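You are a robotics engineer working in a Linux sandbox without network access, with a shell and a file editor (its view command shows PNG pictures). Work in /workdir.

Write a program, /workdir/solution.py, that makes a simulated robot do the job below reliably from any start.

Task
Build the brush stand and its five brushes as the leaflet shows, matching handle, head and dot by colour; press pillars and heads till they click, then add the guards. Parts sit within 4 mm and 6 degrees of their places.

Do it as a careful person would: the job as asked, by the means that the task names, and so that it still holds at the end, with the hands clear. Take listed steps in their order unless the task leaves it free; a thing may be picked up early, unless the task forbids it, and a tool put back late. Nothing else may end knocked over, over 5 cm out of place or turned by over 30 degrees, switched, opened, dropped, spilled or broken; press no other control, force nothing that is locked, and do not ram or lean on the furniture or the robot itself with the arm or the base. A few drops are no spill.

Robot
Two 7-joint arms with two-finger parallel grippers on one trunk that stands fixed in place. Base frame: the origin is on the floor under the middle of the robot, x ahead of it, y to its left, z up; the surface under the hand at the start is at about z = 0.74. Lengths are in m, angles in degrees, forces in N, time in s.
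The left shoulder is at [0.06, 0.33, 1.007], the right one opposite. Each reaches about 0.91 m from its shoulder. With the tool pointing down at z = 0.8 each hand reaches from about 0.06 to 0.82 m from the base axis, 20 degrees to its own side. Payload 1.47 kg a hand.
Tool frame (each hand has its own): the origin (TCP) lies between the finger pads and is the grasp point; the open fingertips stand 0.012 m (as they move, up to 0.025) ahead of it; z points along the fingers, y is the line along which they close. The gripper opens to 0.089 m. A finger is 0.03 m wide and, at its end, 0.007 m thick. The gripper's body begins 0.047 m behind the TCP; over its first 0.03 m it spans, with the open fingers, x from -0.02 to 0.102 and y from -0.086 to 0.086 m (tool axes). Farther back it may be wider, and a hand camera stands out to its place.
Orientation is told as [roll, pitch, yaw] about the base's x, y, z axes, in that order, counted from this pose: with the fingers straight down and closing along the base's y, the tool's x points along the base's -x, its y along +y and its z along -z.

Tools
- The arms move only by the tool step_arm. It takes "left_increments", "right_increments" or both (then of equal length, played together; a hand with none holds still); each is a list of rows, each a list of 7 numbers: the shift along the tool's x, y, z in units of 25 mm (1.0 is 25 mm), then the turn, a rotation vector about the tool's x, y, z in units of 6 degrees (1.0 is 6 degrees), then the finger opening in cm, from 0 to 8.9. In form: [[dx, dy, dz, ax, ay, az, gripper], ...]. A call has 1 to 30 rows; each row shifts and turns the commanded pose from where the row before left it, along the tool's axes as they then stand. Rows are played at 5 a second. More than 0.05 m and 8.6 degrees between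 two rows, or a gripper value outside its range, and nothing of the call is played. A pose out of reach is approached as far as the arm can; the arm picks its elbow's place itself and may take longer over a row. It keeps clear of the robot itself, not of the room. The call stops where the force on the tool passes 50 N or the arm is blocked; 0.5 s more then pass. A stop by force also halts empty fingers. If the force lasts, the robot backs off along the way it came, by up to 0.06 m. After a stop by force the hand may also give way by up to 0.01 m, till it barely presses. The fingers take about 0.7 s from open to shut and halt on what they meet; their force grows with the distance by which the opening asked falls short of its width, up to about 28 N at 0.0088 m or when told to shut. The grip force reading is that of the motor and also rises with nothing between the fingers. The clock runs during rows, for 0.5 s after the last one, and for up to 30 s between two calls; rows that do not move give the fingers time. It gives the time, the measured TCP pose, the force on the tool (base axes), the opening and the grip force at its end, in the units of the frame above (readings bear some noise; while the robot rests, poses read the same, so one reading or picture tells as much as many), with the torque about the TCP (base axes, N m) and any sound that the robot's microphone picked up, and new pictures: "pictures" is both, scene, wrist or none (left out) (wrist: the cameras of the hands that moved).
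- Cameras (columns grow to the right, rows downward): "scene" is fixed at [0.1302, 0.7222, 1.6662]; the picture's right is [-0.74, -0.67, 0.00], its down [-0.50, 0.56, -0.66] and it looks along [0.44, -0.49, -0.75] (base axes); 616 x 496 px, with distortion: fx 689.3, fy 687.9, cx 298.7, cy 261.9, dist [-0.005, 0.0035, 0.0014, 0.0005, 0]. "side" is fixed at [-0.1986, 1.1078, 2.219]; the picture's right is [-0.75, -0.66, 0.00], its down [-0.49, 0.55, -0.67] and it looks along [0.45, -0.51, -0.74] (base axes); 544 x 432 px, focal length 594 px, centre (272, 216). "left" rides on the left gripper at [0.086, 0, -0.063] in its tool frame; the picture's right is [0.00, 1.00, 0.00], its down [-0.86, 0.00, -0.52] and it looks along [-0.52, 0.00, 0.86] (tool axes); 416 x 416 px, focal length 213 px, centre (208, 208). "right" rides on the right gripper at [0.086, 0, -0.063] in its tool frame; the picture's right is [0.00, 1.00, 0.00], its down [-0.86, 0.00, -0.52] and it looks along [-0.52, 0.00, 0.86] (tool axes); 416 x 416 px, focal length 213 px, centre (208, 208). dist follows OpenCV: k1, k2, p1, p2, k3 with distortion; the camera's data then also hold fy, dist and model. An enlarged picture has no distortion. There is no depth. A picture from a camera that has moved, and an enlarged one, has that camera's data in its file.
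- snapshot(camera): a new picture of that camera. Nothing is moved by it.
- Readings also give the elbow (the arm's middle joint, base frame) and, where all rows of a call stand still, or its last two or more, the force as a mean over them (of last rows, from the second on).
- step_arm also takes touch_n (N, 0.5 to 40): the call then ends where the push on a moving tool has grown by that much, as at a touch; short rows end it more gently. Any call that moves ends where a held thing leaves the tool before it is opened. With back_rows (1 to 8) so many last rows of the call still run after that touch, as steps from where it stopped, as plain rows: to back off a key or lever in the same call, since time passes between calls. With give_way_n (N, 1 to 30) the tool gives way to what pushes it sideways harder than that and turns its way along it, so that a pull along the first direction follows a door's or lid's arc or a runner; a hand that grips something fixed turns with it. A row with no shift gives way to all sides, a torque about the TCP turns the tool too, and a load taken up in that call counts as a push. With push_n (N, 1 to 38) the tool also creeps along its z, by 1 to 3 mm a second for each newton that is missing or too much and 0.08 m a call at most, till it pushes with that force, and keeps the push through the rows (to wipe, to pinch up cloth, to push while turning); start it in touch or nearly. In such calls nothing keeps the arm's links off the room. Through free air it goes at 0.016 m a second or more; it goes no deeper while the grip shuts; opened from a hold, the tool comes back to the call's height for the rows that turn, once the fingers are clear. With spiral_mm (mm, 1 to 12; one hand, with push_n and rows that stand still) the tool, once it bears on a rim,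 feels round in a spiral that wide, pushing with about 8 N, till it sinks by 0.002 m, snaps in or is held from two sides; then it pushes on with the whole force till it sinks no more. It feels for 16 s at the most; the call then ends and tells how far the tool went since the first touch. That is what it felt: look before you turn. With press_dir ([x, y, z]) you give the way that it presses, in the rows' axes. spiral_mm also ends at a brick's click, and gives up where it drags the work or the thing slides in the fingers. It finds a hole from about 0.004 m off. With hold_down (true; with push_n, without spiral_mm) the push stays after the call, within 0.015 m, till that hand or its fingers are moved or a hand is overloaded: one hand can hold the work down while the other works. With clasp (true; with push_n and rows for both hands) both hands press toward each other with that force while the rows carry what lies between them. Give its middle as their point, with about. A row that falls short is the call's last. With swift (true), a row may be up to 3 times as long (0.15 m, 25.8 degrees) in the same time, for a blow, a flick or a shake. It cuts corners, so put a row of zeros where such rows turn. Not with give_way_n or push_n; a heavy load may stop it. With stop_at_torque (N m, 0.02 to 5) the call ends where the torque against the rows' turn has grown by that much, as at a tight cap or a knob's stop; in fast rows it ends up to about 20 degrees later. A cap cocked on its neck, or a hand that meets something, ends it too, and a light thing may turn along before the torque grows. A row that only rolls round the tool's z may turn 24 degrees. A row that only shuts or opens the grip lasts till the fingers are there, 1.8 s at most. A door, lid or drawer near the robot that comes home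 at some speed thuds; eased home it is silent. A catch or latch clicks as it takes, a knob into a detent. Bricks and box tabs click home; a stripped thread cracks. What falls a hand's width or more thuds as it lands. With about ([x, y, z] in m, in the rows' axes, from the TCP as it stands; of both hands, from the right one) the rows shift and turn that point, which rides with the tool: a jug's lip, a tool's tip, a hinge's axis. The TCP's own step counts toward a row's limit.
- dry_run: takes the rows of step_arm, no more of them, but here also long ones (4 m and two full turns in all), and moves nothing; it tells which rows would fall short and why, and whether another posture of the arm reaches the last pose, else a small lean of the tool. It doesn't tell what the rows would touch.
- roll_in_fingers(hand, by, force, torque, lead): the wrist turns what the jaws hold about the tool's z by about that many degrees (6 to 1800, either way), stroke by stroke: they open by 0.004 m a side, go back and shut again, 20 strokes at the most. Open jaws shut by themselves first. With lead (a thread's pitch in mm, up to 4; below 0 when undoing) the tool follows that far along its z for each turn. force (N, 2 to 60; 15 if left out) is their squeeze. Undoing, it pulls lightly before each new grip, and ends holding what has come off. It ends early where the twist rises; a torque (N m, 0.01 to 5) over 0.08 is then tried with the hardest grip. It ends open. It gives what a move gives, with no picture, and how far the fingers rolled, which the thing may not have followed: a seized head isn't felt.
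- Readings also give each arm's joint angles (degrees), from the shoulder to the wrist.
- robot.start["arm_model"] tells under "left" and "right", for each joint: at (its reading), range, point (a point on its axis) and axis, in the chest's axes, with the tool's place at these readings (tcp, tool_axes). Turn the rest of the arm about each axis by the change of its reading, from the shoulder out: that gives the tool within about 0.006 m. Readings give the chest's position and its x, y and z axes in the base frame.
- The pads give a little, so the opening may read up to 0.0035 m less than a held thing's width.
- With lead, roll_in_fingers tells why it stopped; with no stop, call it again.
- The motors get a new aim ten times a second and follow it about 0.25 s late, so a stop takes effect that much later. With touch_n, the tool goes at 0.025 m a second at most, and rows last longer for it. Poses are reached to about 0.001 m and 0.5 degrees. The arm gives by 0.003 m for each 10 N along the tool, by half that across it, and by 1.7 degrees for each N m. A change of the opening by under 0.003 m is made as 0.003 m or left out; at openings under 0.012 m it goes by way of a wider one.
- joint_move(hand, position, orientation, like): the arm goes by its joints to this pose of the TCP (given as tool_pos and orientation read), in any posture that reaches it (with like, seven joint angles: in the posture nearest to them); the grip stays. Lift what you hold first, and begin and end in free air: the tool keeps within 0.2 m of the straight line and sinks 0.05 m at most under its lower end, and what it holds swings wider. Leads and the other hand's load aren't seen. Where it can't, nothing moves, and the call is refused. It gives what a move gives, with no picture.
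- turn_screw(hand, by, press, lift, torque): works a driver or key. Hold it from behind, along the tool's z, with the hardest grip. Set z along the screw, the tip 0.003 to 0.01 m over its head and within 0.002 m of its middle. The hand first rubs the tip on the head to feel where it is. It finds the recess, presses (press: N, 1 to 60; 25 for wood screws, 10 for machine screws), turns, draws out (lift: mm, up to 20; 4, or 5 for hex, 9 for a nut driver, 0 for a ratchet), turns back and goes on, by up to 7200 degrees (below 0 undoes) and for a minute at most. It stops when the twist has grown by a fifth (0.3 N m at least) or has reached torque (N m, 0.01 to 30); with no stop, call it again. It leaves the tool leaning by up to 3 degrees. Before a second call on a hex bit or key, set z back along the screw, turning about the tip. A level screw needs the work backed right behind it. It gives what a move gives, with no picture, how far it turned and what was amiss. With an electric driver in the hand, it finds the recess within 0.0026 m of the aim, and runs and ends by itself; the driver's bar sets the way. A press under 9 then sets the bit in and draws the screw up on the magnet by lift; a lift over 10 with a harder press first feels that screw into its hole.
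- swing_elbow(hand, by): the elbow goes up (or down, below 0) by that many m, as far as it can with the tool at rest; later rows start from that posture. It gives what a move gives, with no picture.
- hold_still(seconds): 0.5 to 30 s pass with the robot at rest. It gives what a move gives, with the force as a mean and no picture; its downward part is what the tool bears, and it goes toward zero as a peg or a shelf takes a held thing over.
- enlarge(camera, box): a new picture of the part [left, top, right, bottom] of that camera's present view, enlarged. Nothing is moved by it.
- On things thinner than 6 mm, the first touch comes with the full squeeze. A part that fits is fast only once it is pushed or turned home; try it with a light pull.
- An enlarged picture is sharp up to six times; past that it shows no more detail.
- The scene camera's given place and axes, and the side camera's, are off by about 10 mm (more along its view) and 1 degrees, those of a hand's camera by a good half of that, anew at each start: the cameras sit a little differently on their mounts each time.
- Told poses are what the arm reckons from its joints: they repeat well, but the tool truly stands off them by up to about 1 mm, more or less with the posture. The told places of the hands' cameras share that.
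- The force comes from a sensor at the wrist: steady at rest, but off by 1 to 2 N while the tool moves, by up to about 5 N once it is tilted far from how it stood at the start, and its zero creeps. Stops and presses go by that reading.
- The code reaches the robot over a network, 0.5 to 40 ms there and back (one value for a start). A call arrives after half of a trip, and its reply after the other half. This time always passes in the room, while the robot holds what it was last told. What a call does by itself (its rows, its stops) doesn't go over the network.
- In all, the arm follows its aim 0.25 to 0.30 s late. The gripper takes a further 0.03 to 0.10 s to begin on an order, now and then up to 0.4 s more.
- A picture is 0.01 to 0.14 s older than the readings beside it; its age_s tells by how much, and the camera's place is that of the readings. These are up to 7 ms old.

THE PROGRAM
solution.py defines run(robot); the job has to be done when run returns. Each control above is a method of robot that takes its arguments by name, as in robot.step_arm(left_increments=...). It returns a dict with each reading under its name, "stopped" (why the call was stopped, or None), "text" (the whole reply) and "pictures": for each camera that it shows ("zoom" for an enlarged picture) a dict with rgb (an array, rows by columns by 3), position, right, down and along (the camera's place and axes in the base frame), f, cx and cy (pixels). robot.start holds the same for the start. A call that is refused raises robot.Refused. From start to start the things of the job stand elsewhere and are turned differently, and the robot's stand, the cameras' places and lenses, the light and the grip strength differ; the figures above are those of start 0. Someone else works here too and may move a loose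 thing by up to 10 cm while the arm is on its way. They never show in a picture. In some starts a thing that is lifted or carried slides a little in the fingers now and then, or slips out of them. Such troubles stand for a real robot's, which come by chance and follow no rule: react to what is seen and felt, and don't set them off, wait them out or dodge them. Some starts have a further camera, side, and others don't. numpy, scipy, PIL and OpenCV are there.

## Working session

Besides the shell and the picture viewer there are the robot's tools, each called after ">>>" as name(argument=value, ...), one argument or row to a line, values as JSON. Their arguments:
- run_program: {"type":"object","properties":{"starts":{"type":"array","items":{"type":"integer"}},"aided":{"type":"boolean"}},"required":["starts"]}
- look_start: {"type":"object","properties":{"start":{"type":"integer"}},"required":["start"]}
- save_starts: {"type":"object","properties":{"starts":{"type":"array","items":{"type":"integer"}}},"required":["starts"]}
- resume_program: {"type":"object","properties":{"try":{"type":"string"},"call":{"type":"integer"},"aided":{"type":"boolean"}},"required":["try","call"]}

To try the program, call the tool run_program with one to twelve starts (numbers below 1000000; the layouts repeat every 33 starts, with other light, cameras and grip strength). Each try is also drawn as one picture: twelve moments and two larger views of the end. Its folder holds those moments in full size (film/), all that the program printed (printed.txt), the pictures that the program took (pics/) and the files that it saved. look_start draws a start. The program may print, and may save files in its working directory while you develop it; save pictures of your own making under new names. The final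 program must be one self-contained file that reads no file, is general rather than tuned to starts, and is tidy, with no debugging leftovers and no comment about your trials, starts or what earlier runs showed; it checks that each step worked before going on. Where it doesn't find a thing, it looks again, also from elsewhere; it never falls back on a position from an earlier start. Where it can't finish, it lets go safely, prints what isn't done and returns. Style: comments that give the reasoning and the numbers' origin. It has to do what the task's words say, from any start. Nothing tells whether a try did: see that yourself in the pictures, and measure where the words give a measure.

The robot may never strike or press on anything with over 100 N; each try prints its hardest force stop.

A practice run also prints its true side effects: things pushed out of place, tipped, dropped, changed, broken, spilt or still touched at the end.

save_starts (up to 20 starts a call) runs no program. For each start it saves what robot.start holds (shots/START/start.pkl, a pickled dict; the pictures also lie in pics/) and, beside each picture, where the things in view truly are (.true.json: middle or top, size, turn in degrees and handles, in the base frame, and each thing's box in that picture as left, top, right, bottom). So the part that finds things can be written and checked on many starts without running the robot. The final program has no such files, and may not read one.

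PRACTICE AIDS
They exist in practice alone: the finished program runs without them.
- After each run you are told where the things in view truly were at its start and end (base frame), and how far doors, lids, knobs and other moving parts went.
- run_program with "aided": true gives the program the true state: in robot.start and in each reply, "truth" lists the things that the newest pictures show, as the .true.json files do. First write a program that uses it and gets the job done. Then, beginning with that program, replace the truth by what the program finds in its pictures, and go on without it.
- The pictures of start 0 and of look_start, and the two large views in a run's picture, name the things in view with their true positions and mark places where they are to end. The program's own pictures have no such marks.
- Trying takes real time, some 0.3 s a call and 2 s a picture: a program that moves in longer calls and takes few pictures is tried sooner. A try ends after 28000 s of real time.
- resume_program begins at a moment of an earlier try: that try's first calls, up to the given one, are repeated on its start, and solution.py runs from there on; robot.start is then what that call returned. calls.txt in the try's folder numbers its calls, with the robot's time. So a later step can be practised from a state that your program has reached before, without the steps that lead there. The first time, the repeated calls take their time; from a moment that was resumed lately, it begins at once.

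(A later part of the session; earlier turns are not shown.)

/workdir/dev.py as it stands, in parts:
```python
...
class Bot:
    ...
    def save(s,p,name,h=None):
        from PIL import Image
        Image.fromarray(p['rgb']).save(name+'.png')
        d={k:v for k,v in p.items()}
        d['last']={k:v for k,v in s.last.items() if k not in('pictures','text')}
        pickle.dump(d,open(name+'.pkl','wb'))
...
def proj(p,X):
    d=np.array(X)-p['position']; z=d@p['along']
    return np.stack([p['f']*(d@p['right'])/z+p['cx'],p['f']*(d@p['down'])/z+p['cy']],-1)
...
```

```bash
cd /workdir; ls; cat dev.py; cat solution.py; cat mont.py; cat lay.py; ls runs; ls runs/012_start1
```

```text
__pycache__
dev.py
lay.py
mont.py
pics
runs
shots
solution.py
start0
tmp
import numpy as np, time, os, pickle
from scipy.spatial.transform import Rotation as Rot
R0=np.diag([-1.,1.,-1.])
def rpy2R(o): return Rot.from_euler('xyz',o,degrees=True).as_matrix()@R0
def R2rpy(R): return Rot.from_matrix(R@R0.T).as_euler('xyz',degrees=True)
def toolR(az,tilt=0):
    """camera side (tool x) points to azimuth az; fingers lean toward az by tilt"""
    a=np.radians(az);t=np.radians(tilt)
    u=np.array([np.cos(a),np.sin(a),0]);k=np.array([0,0,1.])
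    x=np.cos(t)*u+np.sin(t)*k; z=np.sin(t)*u-np.cos(t)*k
    return np.c_[x,np.cross(z,x),z]
class Bot:
    def __init__(s,robot):
        s.r=robot; s.last=robot.start; s.g={h:robot.start[h+'_grip_width']*100 for h in('left','right')}; s.n=0
    def pose(s,h): return np.array(s.last[h+'_tool_pos']),rpy2R(s.last[h+'_orientation'])
    def rows(s,h,way,step=0.04,turn=8.0):
        p,R=s.pose(h); rows=[]
        for q,Q,g in way:
            q=np.array(q,float); Q=R if Q is None else Q
            if g is not None: s.g[h]=g
            rv=Rot.from_matrix(R.T@Q).as_rotvec()
            n=max(1,int(np.ceil(max(np.linalg.norm(q-p)/step,np.degrees(np.linalg.norm(rv))/turn))))
            d=(q-p)/n; dR=Rot.from_rotvec(rv/n).as_matrix()
            for i in range(n):
                rows.append([*(R.T@d/0.025),*(np.degrees(rv)/n/6),min(8.9,s.g[h])]); R=R@dR
            p=q
        return [[float(v) for v in r] for r in rows]
    def go(s,h,way,step=0.04,turn=8.0,**kw):
        rows=s.rows(h,way,step,turn)
        for i in range(0,len(rows),30):
            s.call('step_arm',h,**{h+'_increments':rows[i:i+30]},**kw)
            if s.last['stopped']: break
        return s.last
    def call(s,name,h,**kw):
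        t=time.time()
        r=getattr(s.r,name)(**kw); s.last=r
        extra=[l for l in r['text'].split('\n') if not l.startswith(('left_','right_','chest','time_s','left joints','right joints','stopped'))]
        print(name,h,'t',r['time_s'],'pos',r[h+'_tool_pos'],r[h+'_orientation'],'F',r[h+'_wrist_force'],'w',r[h+'_grip_width'],r[h+'_gripper_force'],'q',np.round(r[h+'_joint angles']).astype(int),r['stopped'],extra,'real %.1f'%(time.time()-t))
        return r
    def jm(s,h,p,R,like=None):
        kw={} if like is None else {'like':list(map(float,like))}
        return s.call('joint_move',h,hand=h,position=[float(v) for v in p],orientation=[float(v) for v in R2rpy(R)],**kw)
    def grip(s,h,g,**kw):
        s.g[h]=g
        return s.call('step_arm',h,**{h+'_increments':[[0,0,0,0,0,0,g]]},**kw)
    def save(s,p,name,h=None):
        from PIL import Image
        Image.fromarray(p['rgb']).save(name+'.png')
        d={k:v for k,v in p.items()}
        d['last']={k:v for k,v in s.last.items() if k not in('pictures','text')}
        pickle.dump(d,open(name+'.pkl','wb'))
    def snap(s,c,name):
        r=s.r.snapshot(camera=c); s.save(r['pictures'][c],name); return r['pictures'][c]
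    def zoom(s,c,box,name):
        r=s.r.enlarge(camera=c,box=[float(v) for v in box]); s.save(r['pictures']['zoom'],name); return r['pictures']['zoom']
def proj(p,X):
    d=np.array(X)-p['position']; z=d@p['along']
    return np.stack([p['f']*(d@p['right'])/z+p['cx'],p['f']*(d@p['down'])/z+p['cy']],-1)
def things(r,name): return [t for t in r['truth'] if name in t['name']]
def zoom_at(b,c,X,half,name):
    p,R=b.pose(c)
    cam={'position':p+R@np.array([.086,0,-.063]),'right':R@np.array([0,1,0.]),'down':R@np.array([-.855,0,-.519]),'along':R@np.array([-.519,0,.855]),'f':213.3,'cx':208,'cy':208}
    u=proj(cam,X); h=max(35,half*213.3/((np.array(X)-cam['position'])@cam['along']))
    h=min(h,207);u=np.clip(u,h,416-h)
    return b.zoom(c,[u[0]-h,u[1]-h,u[0]+h,u[1]+h],name)
def scene_at(b,X,name,half=52):
    u=proj(b.r.start['pictures']['scene'],X)
    u=np.clip(u,[half,half*.8],[616-half,496-half*.8])
    return b.zoom('scene',[u[0]-half,u[1]-half*.8,u[0]+half,u[1]+half*.8],name)
CAM=np.array([.086,0,-.063])
def leanR(az,toward,t):
    a=np.radians(toward)
    return Rot.from_rotvec(np.radians(t)*np.array([np.sin(a),-np.cos(a),0])).as_matrix()@toolR(az)
import sys,os
sys.path.insert(0,'/workdir')
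from dev import *
def run(robot):
    b=Bot(robot);S=robot.start
    B=things(S,'base')
    if not B: B=things(robot.snapshot(camera='side'),'base')
    c=np.array([*B[0]['centre'][:2],0.756])
    for h,s in(('left',1),('right',-1)):
        b.jm(h,[0.6,0.27*s,1.03],toolR(0,20),like=[0,0,0,100,0,75,0])
    for h,s in(('left',1),('right',-1)):
        b.snap(h,f'{h}_s')
        for i in range(3):
            for j in range(2): b.zoom(h,[i*138,j*138,i*138+140,j*138+140],f'{h}_s{i}{j}')
    for h,s in(('left',1),('right',-1)):
        o='right' if h=='left' else 'left'
        b.go(o,[([0.45,-0.5*s,1.03],toolR(0),None)])
        rad=np.degrees(np.arctan2(c[1]-.33*s,c[0]-.06))
        for k,(daz,dist,lean) in enumerate([(0,.34,20),(-70,.23,20),(0,.23,25),(70,.23,20)]):
            R=leanR(rad+daz,rad,lean)
            ray=R@np.array([-np.sin(np.radians(13)),0,np.cos(np.radians(13))])
            b.go(h,[(c-dist*ray-R@CAM,R,None)])
            zoom_at(b,h,c,0.12,f'{h}_c{k}')
        b.go(h,[([0.45,0.5*s,1.03],toolR(0),None)])
import sys
from PIL import Image, ImageDraw
def mont(files,out,cols=3,size=None,label=True):
    ims=[Image.open(f).convert('RGB') if isinstance(f,str) else f for f in files]
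    if size: ims=[i.resize((size,int(i.size[1]*size/i.size[0])),Image.LANCZOS) for i in ims]
    W=max(i.size[0] for i in ims);H=max(i.size[1] for i in ims)
    rows=(len(ims)+cols-1)//cols
    m=Image.new('RGB',(W*cols,H*rows))
    d=ImageDraw.Draw(m)
    for j,i in enumerate(ims):
        m.paste(i,((j%cols)*W,(j//cols)*H))
        if label and isinstance(files[j],str): d.text(((j%cols)*W+3,(j//cols)*H+3),files[j].split('/')[-1],fill=(255,255,0))
    m.save(out)
if __name__=='__main__':
    mont(sys.argv[4:],sys.argv[1],int(sys.argv[2]),int(sys.argv[3]) or None)
import json,glob,pickle,numpy as np
names={}
for s in range(32):
    T={}
    for f in glob.glob(f'shots/{s}/pics/*.true.json'):
        for t in json.load(open(f))['things']:
            T[(t['name'],tuple(t['centre']))]=t
            names.setdefault(t['name'],set()).add((tuple(t['size']),round(t['foot_top_z'][1]-t['foot_top_z'][0],3)))
    d=pickle.load(open(f'shots/{s}/start.pkl','rb'))
    def g(n):
        return [t for k,t in T.items() if n in k[0]]
    b=g('base')[0]; p=g('plate'); h=g('handle'); gu=g('guard')
    hc=np.mean([t['centre'] for t in h],0); gc=np.mean([t['centre'] for t in gu],0)
    print(s,'B',b['centre'][:2],b['yaw'],b['foot_top_z'][0],'| P',p[0]['centre'][:2],p[0]['yaw'],'| H',len(h),hc.round(3)[:2],'| G',len(gu),gc.round(3)[:2],gu[0]['yaw'],'| L',np.round(d['left_tool_pos'],2),'R',np.round(d['right_tool_pos'],2),len(d['pictures']), np.round(d['chest position'],2))
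for k,v in names.items(): print(k,v)
002_start1
004_start0
005_start0
006_start2
007_start2
008_start2
009_start29
010_start2
011_start2
012_start1
012_start10
012_start11
012_start14
012_start15
012_start19
012_start20
012_start25
012_start27
012_start31
012_start5
012_start9
calls.txt
film
film.png
left_c0.pkl
left_c0.png
left_c1.pkl
left_c1.png
left_c2.pkl
left_c2.png
left_c3.pkl
left_c3.png
left_s.pkl
left_s.png
left_s00.pkl
left_s00.png
left_s01.pkl
left_s01.png
left_s10.pkl
left_s10.png
left_s11.pkl
left_s11.png
left_s20.pkl
left_s20.png
left_s21.pkl
left_s21.png
pics
printed.txt
right_c0.pkl
right_c0.png
right_c1.pkl
right_c1.png
right_c2.pkl
right_c2.png
right_c3.pkl
right_c3.png
right_s.pkl
right_s.png
right_s00.pkl
right_s00.png
right_s01.pkl
right_s01.png
right_s10.pkl
right_s10.png
right_s11.pkl
right_s11.png
right_s20.pkl
right_s20.png
right_s21.pkl
right_s21.png
solution.py
```

```bash
cd /workdir; python mont.py tmp/a.png 4 0 $(for s in 1 5 9 10 11 14; do echo runs/012_start$s/left_s.png runs/012_start$s/right_s.png; done); python mont.py tmp/b.png 4 0 $(for s in 15 19 20 25 27 31; do echo runs/012_start$s/left_s.png runs/012_start$s/right_s.png; done); python lay.py | head -33
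```

```text
0 B [0.683, 0.119] -17.0 0.74 | P [0.727, 0.418] -96.0 | H 5 [0.579 0.433] | G 5 [ 0.675 -0.146] -87.0 | L [0.26 0.68 0.99] R [ 0.46 -0.08  1.03] 4 [0.   0.   1.01]
1 B [0.695, 0.099] 21.0 0.74 | P [0.723, 0.406] -91.0 | H 5 [0.575 0.409] | G 5 [ 0.68  -0.191] -92.0 | L [0.45 0.3  0.99] R [ 0.46 -0.05  1.01] 4 [-0.    0.    1.01]
2 B [0.537, 0.024] -107.0 0.74 | P [0.761, 0.33] -95.0 | H 5 [0.614 0.342] | G 5 [ 0.659 -0.294] -85.0 | L [0.44 0.31 1.05] R [ 0.38 -0.07  1.06] 4 [-0.    0.    1.01]
3 B [0.649, 0.159] -20.0 0.74 | P [0.762, 0.441] -93.0 | H 5 [0.614 0.448] | G 5 [ 0.723 -0.156] -103.0 | L [0.25 0.68 1.09] R [ 0.43 -0.49  1.02] 4 [0.   0.   1.01]
4 B [0.718, -0.021] -39.0 0.74 | P [0.83, 0.286] -92.0 | H 5 [0.682 0.292] | G 5 [ 0.771 -0.34 ] -84.0 | L [0.34 0.62 1.06] R [ 0.37 -0.58  1.02] 4 [ 0.   -0.    1.01]
5 B [0.698, 0.028] 142.0 0.74 | P [0.767, 0.291] -92.0 | H 5 [0.619 0.295] | G 5 [ 0.641 -0.244] -90.0 | L [0.44 0.26 1.02] R [ 0.45 -0.12  1.01] 4 [-0.   -0.    1.01]
6 B [0.675, -0.105] 164.0 0.74 | P [0.811, 0.232] -82.0 | H 5 [0.664 0.211] | G 5 [ 0.731 -0.384] -85.0 | L [0.42 0.2  1.05] R [ 0.34 -0.62  1.08] 4 [ 0.   -0.    1.01]
7 B [0.602, 0.056] 158.0 0.74 | P [0.733, 0.318] -101.0 | H 5 [0.588 0.347] | G 5 [ 0.672 -0.26 ] -97.0 | L [0.41 0.22 1.06] R [ 0.45 -0.13  1.05] 4 [-0.   -0.    1.01]
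8 B [0.655, 0.014] -163.0 0.74 | P [0.75, 0.288] -84.0 | H 5 [0.603 0.272] | G 5 [ 0.672 -0.332] -96.0 | L [0.39 0.25 1.07] R [ 0.45 -0.12  1.  ] 4 [-0.    0.    1.01]
9 B [0.544, 0.14] 134.0 0.74 | P [0.687, 0.426] -95.0 | H 5 [0.539 0.439] | G 5 [ 0.634 -0.138] -93.0 | L [0.41 0.34 1.04] R [0.46 0.   0.98] 4 [ 0.   -0.    1.01]
10 B [0.655, -0.06] -21.0 0.74 | P [0.8, 0.318] -79.0 | H 5 [0.655 0.29 ] | G 5 [ 0.719 -0.286] -89.0 | L [0.34 0.62 1.01] R [ 0.37 -0.58  1.02] 4 [-0.   -0.    1.01]
11 B [0.739, -0.004] 147.0 0.74 | P [0.782, 0.264] -102.0 | H 5 [0.638 0.295] | G 5 [ 0.704 -0.277] -93.0 | L [0.4  0.23 1.08] R [ 0.45 -0.12  1.  ] 4 [0.   0.   1.01]
12 B [0.72, 0.084] 29.0 0.74 | P [0.809, 0.412] -81.0 | H 5 [0.663 0.388] | G 5 [ 0.731 -0.215] -98.0 | L [0.29 0.66 1.07] R [ 0.41 -0.53  1.07] 4 [-0.   -0.    1.01]
13 B [0.668, 0.044] 138.0 0.74 | P [0.732, 0.313] -102.0 | H 5 [0.587 0.343] | G 5 [ 0.689 -0.241] -89.0 | L [0.44 0.32 1.  ] R [ 0.46 -0.07  1.  ] 4 [0.   0.   1.01]
14 B [0.649, 0.136] -8.0 0.74 | P [0.678, 0.477] -74.0 | H 5 [0.535 0.436] | G 5 [ 0.629 -0.188] -80.0 | L [0.36 0.3  1.09] R [ 0.46 -0.06  1.03] 4 [-0.    0.    1.01]
15 B [0.762, 0.061] 162.0 0.74 | P [0.845, 0.338] -100.0 | H 5 [0.699 0.363] | G 5 [ 0.757 -0.211] -80.0 | L [0.3  0.65 1.06] R [ 0.4  -0.55  1.11] 4 [-0.   -0.    1.01]
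16 B [0.61, 0.034] -82.0 0.74 | P [0.716, 0.318] -89.0 | H 5 [0.568 0.316] | G 5 [ 0.647 -0.291] -89.0 | L [0.57 0.34 1.02] R [ 0.43 -0.16  1.03] 4 [0.   0.   1.01]
17 B [0.643, -0.039] -139.0 0.74 | P [0.775, 0.249] -104.0 | H 5 [0.632 0.286] | G 5 [ 0.731 -0.322] -98.0 | L [0.34 0.62 1.02] R [ 0.37 -0.58  1.04] 4 [ 0.   -0.    1.01]
18 B [0.672, 0.035] -51.0 0.74 | P [0.768, 0.322] -89.0 | H 5 [0.62 0.32] | G 5 [ 0.729 -0.236] -87.0 | L [0.39 0.25 1.09] R [ 0.39 -0.56  1.09] 4 [ 0.   -0.    1.01]
19 B [0.759, -0.065] -10.0 0.74 | P [0.817, 0.166] -97.0 | H 5 [0.67  0.183] | G 5 [ 0.74  -0.381] -91.0 | L [0.43 0.18 1.02] R [ 0.34 -0.62  1.08] 4 [-0.    0.    1.01]
20 B [0.607, 0.091] 81.0 0.74 | P [0.818, 0.398] -88.0 | H 5 [0.67  0.392] | G 5 [ 0.752 -0.221] -89.0 | L [0.28 0.66 1.06] R [ 0.46 -0.03  0.98] 4 [-0.   -0.    1.01]
21 B [0.611, 0.026] 134.0 0.74 | P [0.66, 0.321] -97.0 | H 5 [0.513 0.338] | G 5 [ 0.615 -0.276] -86.0 | L [0.45 0.31 1.02] R [ 0.52 -0.08  0.99] 4 [ 0.   -0.    1.01]
22 B [0.682, 0.12] 149.0 0.74 | P [0.756, 0.405] -98.0 | H 5 [0.61  0.426] | G 5 [ 0.665 -0.154] -92.0 | L [0.26 0.68 1.09] R [ 0.46 -0.07  1.04] 4 [ 0.   -0.    1.01]
23 B [0.662, 0.012] 161.0 0.74 | P [0.823, 0.25] -90.0 | H 5 [0.675 0.251] | G 5 [ 0.716 -0.317] -85.0 | L [0.46 0.27 1.01] R [ 0.37 -0.59  1.08] 4 [0.   0.   1.01]
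24 B [0.654, 0.133] 177.0 0.74 | P [0.698, 0.399] -77.0 | H 5 [0.554 0.365] | G 5 [ 0.63  -0.208] -83.0 | L [0.27 0.67 0.99] R [ 0.46 -0.08  1.03] 4 [ 0.   -0.    1.01]
25 B [0.68, 0.097] 174.0 0.74 | P [0.772, 0.43] -76.0 | H 5 [0.629 0.393] | G 5 [ 0.714 -0.175] -98.0 | L [0.28 0.67 1.07] R [ 0.46 -0.04  0.99] 4 [-0.    0.    1.01]
26 B [0.622, -0.076] 119.0 0.74 | P [0.787, 0.226] -93.0 | H 5 [0.639 0.233] | G 5 [ 0.7   -0.348] -89.0 | L [0.42 0.19 1.09] R [ 0.5  -0.23  0.99] 4 [-0.    0.    1.01]
27 B [0.753, 0.004] -30.0 0.74 | P [0.819, 0.247] -97.0 | H 5 [0.672 0.265] | G 5 [ 0.758 -0.33 ] -96.0 | L [0.34 0.62 1.03] R [ 0.37 -0.58  1.05] 4 [0.   0.   1.01]
28 B [0.649, -0.062] -57.0 0.74 | P [0.801, 0.265] -84.0 | H 5 [0.654 0.251] | G 5 [ 0.722 -0.346] -92.0 | L [0.43 0.17 1.06] R [ 0.55 -0.29  1.  ] 4 [ 0.   -0.    1.01]
29 B [0.699, 0.072] -147.0 0.74 | P [0.843, 0.376] -88.0 | H 5 [0.695 0.37 ] | G 5 [ 0.763 -0.242] -83.0 | L [0.3  0.65 1.05] R [ 0.4  -0.54  1.08] 4 [0.   0.   1.01]
30 B [0.527, -0.075] -74.0 0.74 | P [0.756, 0.208] -98.0 | H 5 [0.609 0.229] | G 5 [ 0.649 -0.363] -89.0 | L [0.44 0.68 1.03] R [ 0.41 -0.22  1.09] 4 [-0.    0.    1.01]
31 B [0.709, 0.104] 143.0 0.74 | P [0.816, 0.412] -86.0 | H 5 [0.668 0.401] | G 5 [ 0.762 -0.17 ] -90.0 | L [0.44 0.39 1.02] R [ 0.41 -0.53  1.03] 4 [0.   0.   1.01]
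brush stand base {((0.226, 0.06, 0.025), 0.025)}
```

View /workdir/tmp/a.png

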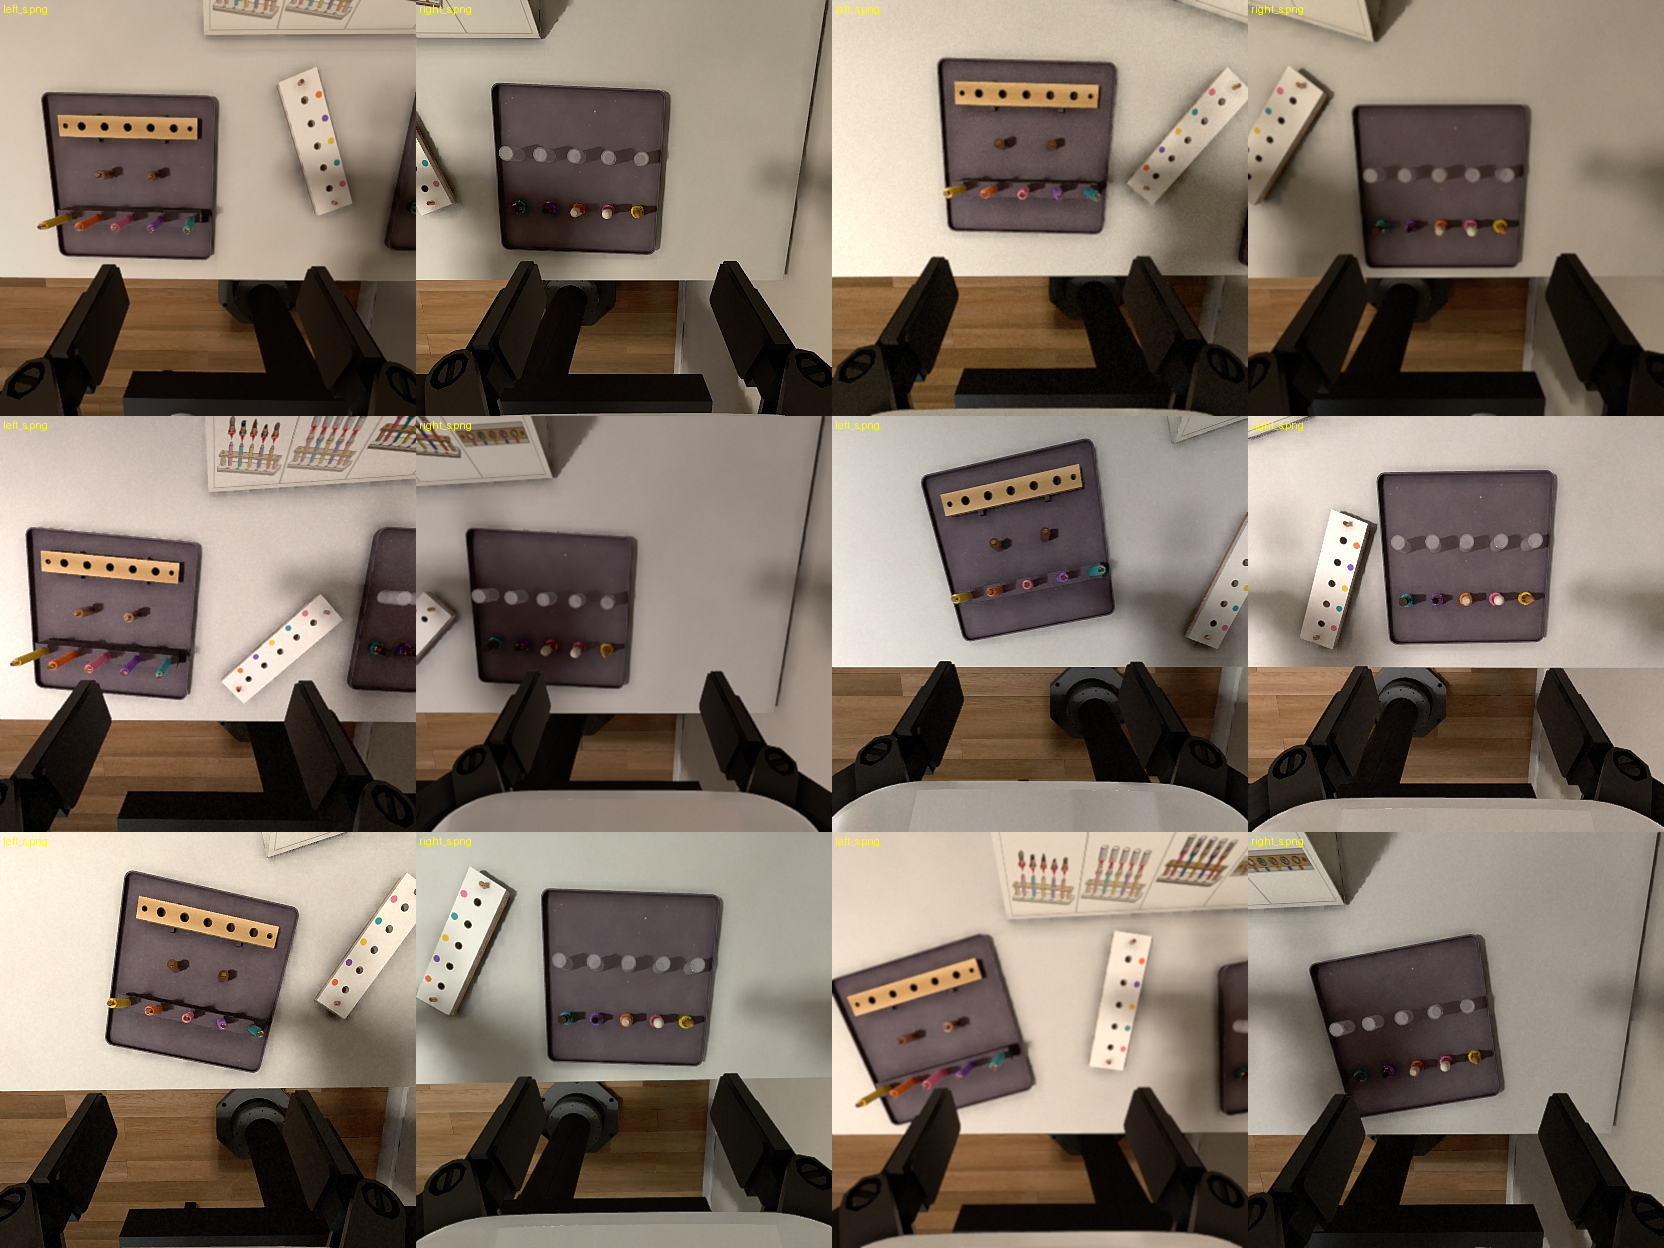

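View /workdir/tmp/b.png

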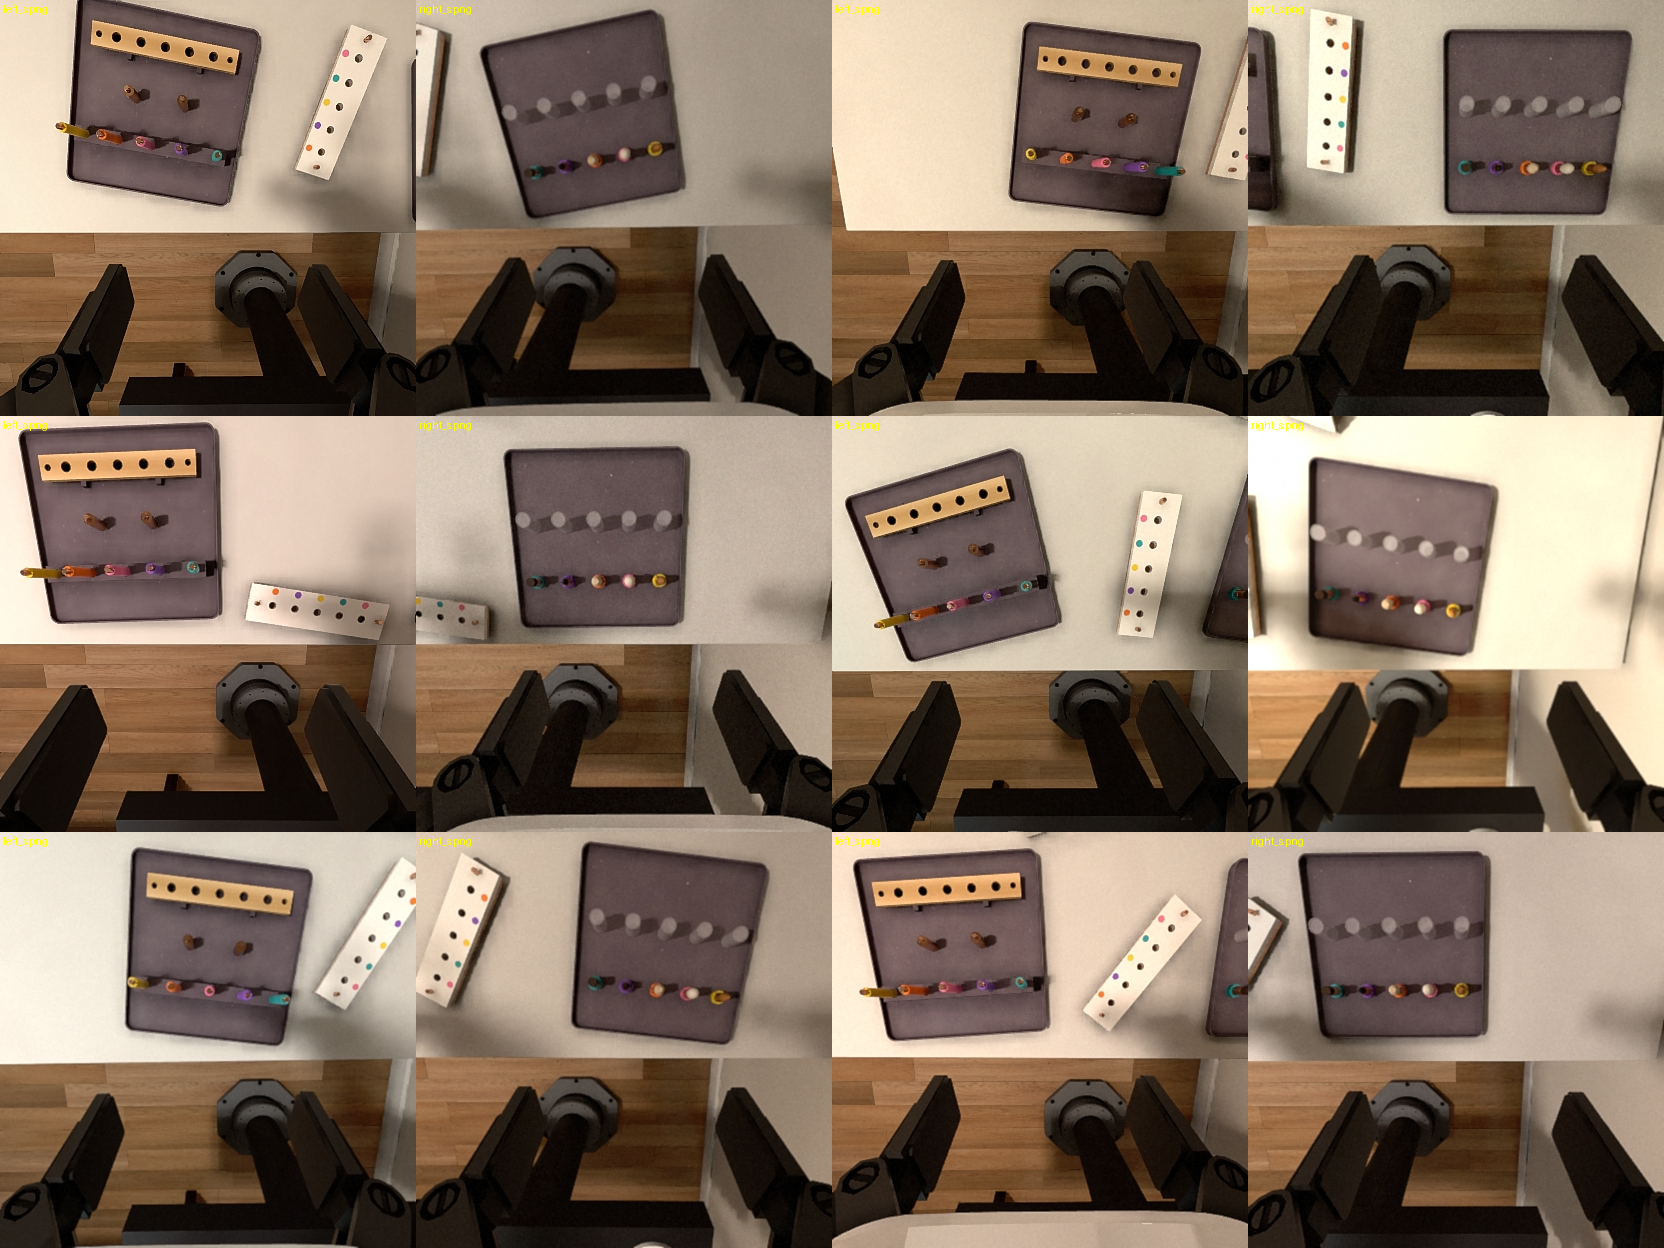

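```bash
cd /workdir; cat > tmp/ortho.py <<'E'
import sys;sys.path.insert(0,'/workdir')
from dev import *
import cv2
from PIL import Image
def ortho(p,z,x0,x1,y0,y1,res):
    xs=np.arange(x1,x0,-res);ys=np.arange(y1,y0,-res)
    X,Y=np.meshgrid(xs,ys,indexing='ij')
    u=proj(p,np.stack([X,Y,np.full_like(X,z)],-1)).astype(np.float32)
    im=cv2.remap(p['rgb'],u[...,0]-.5,u[...,1]-.5,cv2.INTER_LINEAR)
    m=(u>1).all(-1)&(u<415).all(-1)
    return im,m
if __name__=='__main__':
    out=[]
    for s in (1,27):
        row=[]
        for h,(y0,y1) in (('left',(0.0,0.62)),('right',(-0.55,0.07))):
            acc=None
            for t in ['s','s00','s01','s10','s11','s20','s21']:
                p=pickle.load(open(f'runs/012_start{s}/{h}_{t}.pkl','rb'))
                im,m=ortho(p,0.75,0.45,0.95,y0,y1,0.0008)
                if acc is None: acc=im
                else: acc[m]=im[m]
            row.append(acc)
        out.append(np.hstack(row))
        T=p['last']['truth']
        import json,glob
        for t in json.load(open(glob.glob(f'shots/{s}/pics/*side.true.json')[0]))['things']: print(t['name'],t['centre'],t['size'],t['yaw'])
    Image.fromarray(np.vstack(out)).save('tmp/a.png')
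E
python tmp/ortho.py | head -24
```

```text
brush stand base [0.695, 0.099, 0.752] [0.226, 0.06, 0.025] 21.0
holder plate [0.723, 0.406, 0.756] [0.222, 0.032, 0.006] -91.0
pink brush handle [0.575, 0.409, 0.788] [0.013, 0.013, 0.088] -91.0
clear brush guard [0.684, -0.087, 0.764] [0.022, 0.022, 0.041] -92.0
teal brush handle [0.573, 0.305, 0.788] [0.013, 0.013, 0.088] -91.0
clear brush guard [0.682, -0.139, 0.764] [0.022, 0.022, 0.041] -92.0
yellow brush handle [0.577, 0.513, 0.788] [0.013, 0.013, 0.088] -91.0
clear brush guard [0.68, -0.191, 0.764] [0.022, 0.022, 0.041] -92.0
purple brush handle [0.574, 0.357, 0.788] [0.013, 0.013, 0.088] -91.0
clear brush guard [0.678, -0.243, 0.764] [0.022, 0.022, 0.041] -92.0
orange brush handle [0.576, 0.461, 0.788] [0.013, 0.013, 0.088] -91.0
clear brush guard [0.676, -0.295, 0.764] [0.022, 0.022, 0.041] -92.0
stand pillar [0.648, 0.447, 0.766] [0.016, 0.016, 0.045] -91.0
stand pillar [0.646, 0.367, 0.766] [0.016, 0.016, 0.045] -91.0
pink blending brush head [0.588, -0.24, 0.767] [0.022, 0.022, 0.046] -92.0
teal flat top brush head [0.594, -0.084, 0.762] [0.022, 0.022, 0.036] -92.0
brush stand base [0.753, 0.004, 0.752] [0.226, 0.06, 0.025] -30.0
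holder plate [0.819, 0.247, 0.756] [0.222, 0.032, 0.006] -97.0
pink brush handle [0.672, 0.265, 0.788] [0.013, 0.013, 0.088] -97.0
clear brush guard [0.77, -0.227, 0.764] [0.022, 0.022, 0.041] -96.0
teal brush handle [0.659, 0.162, 0.788] [0.013, 0.013, 0.088] -97.0
clear brush guard [0.764, -0.279, 0.764] [0.022, 0.022, 0.041] -96.0
yellow brush handle [0.685, 0.369, 0.788] [0.013, 0.013, 0.088] -97.0
clear brush guard [0.758, -0.33, 0.764] [0.022, 0.022, 0.041] -96.0
```

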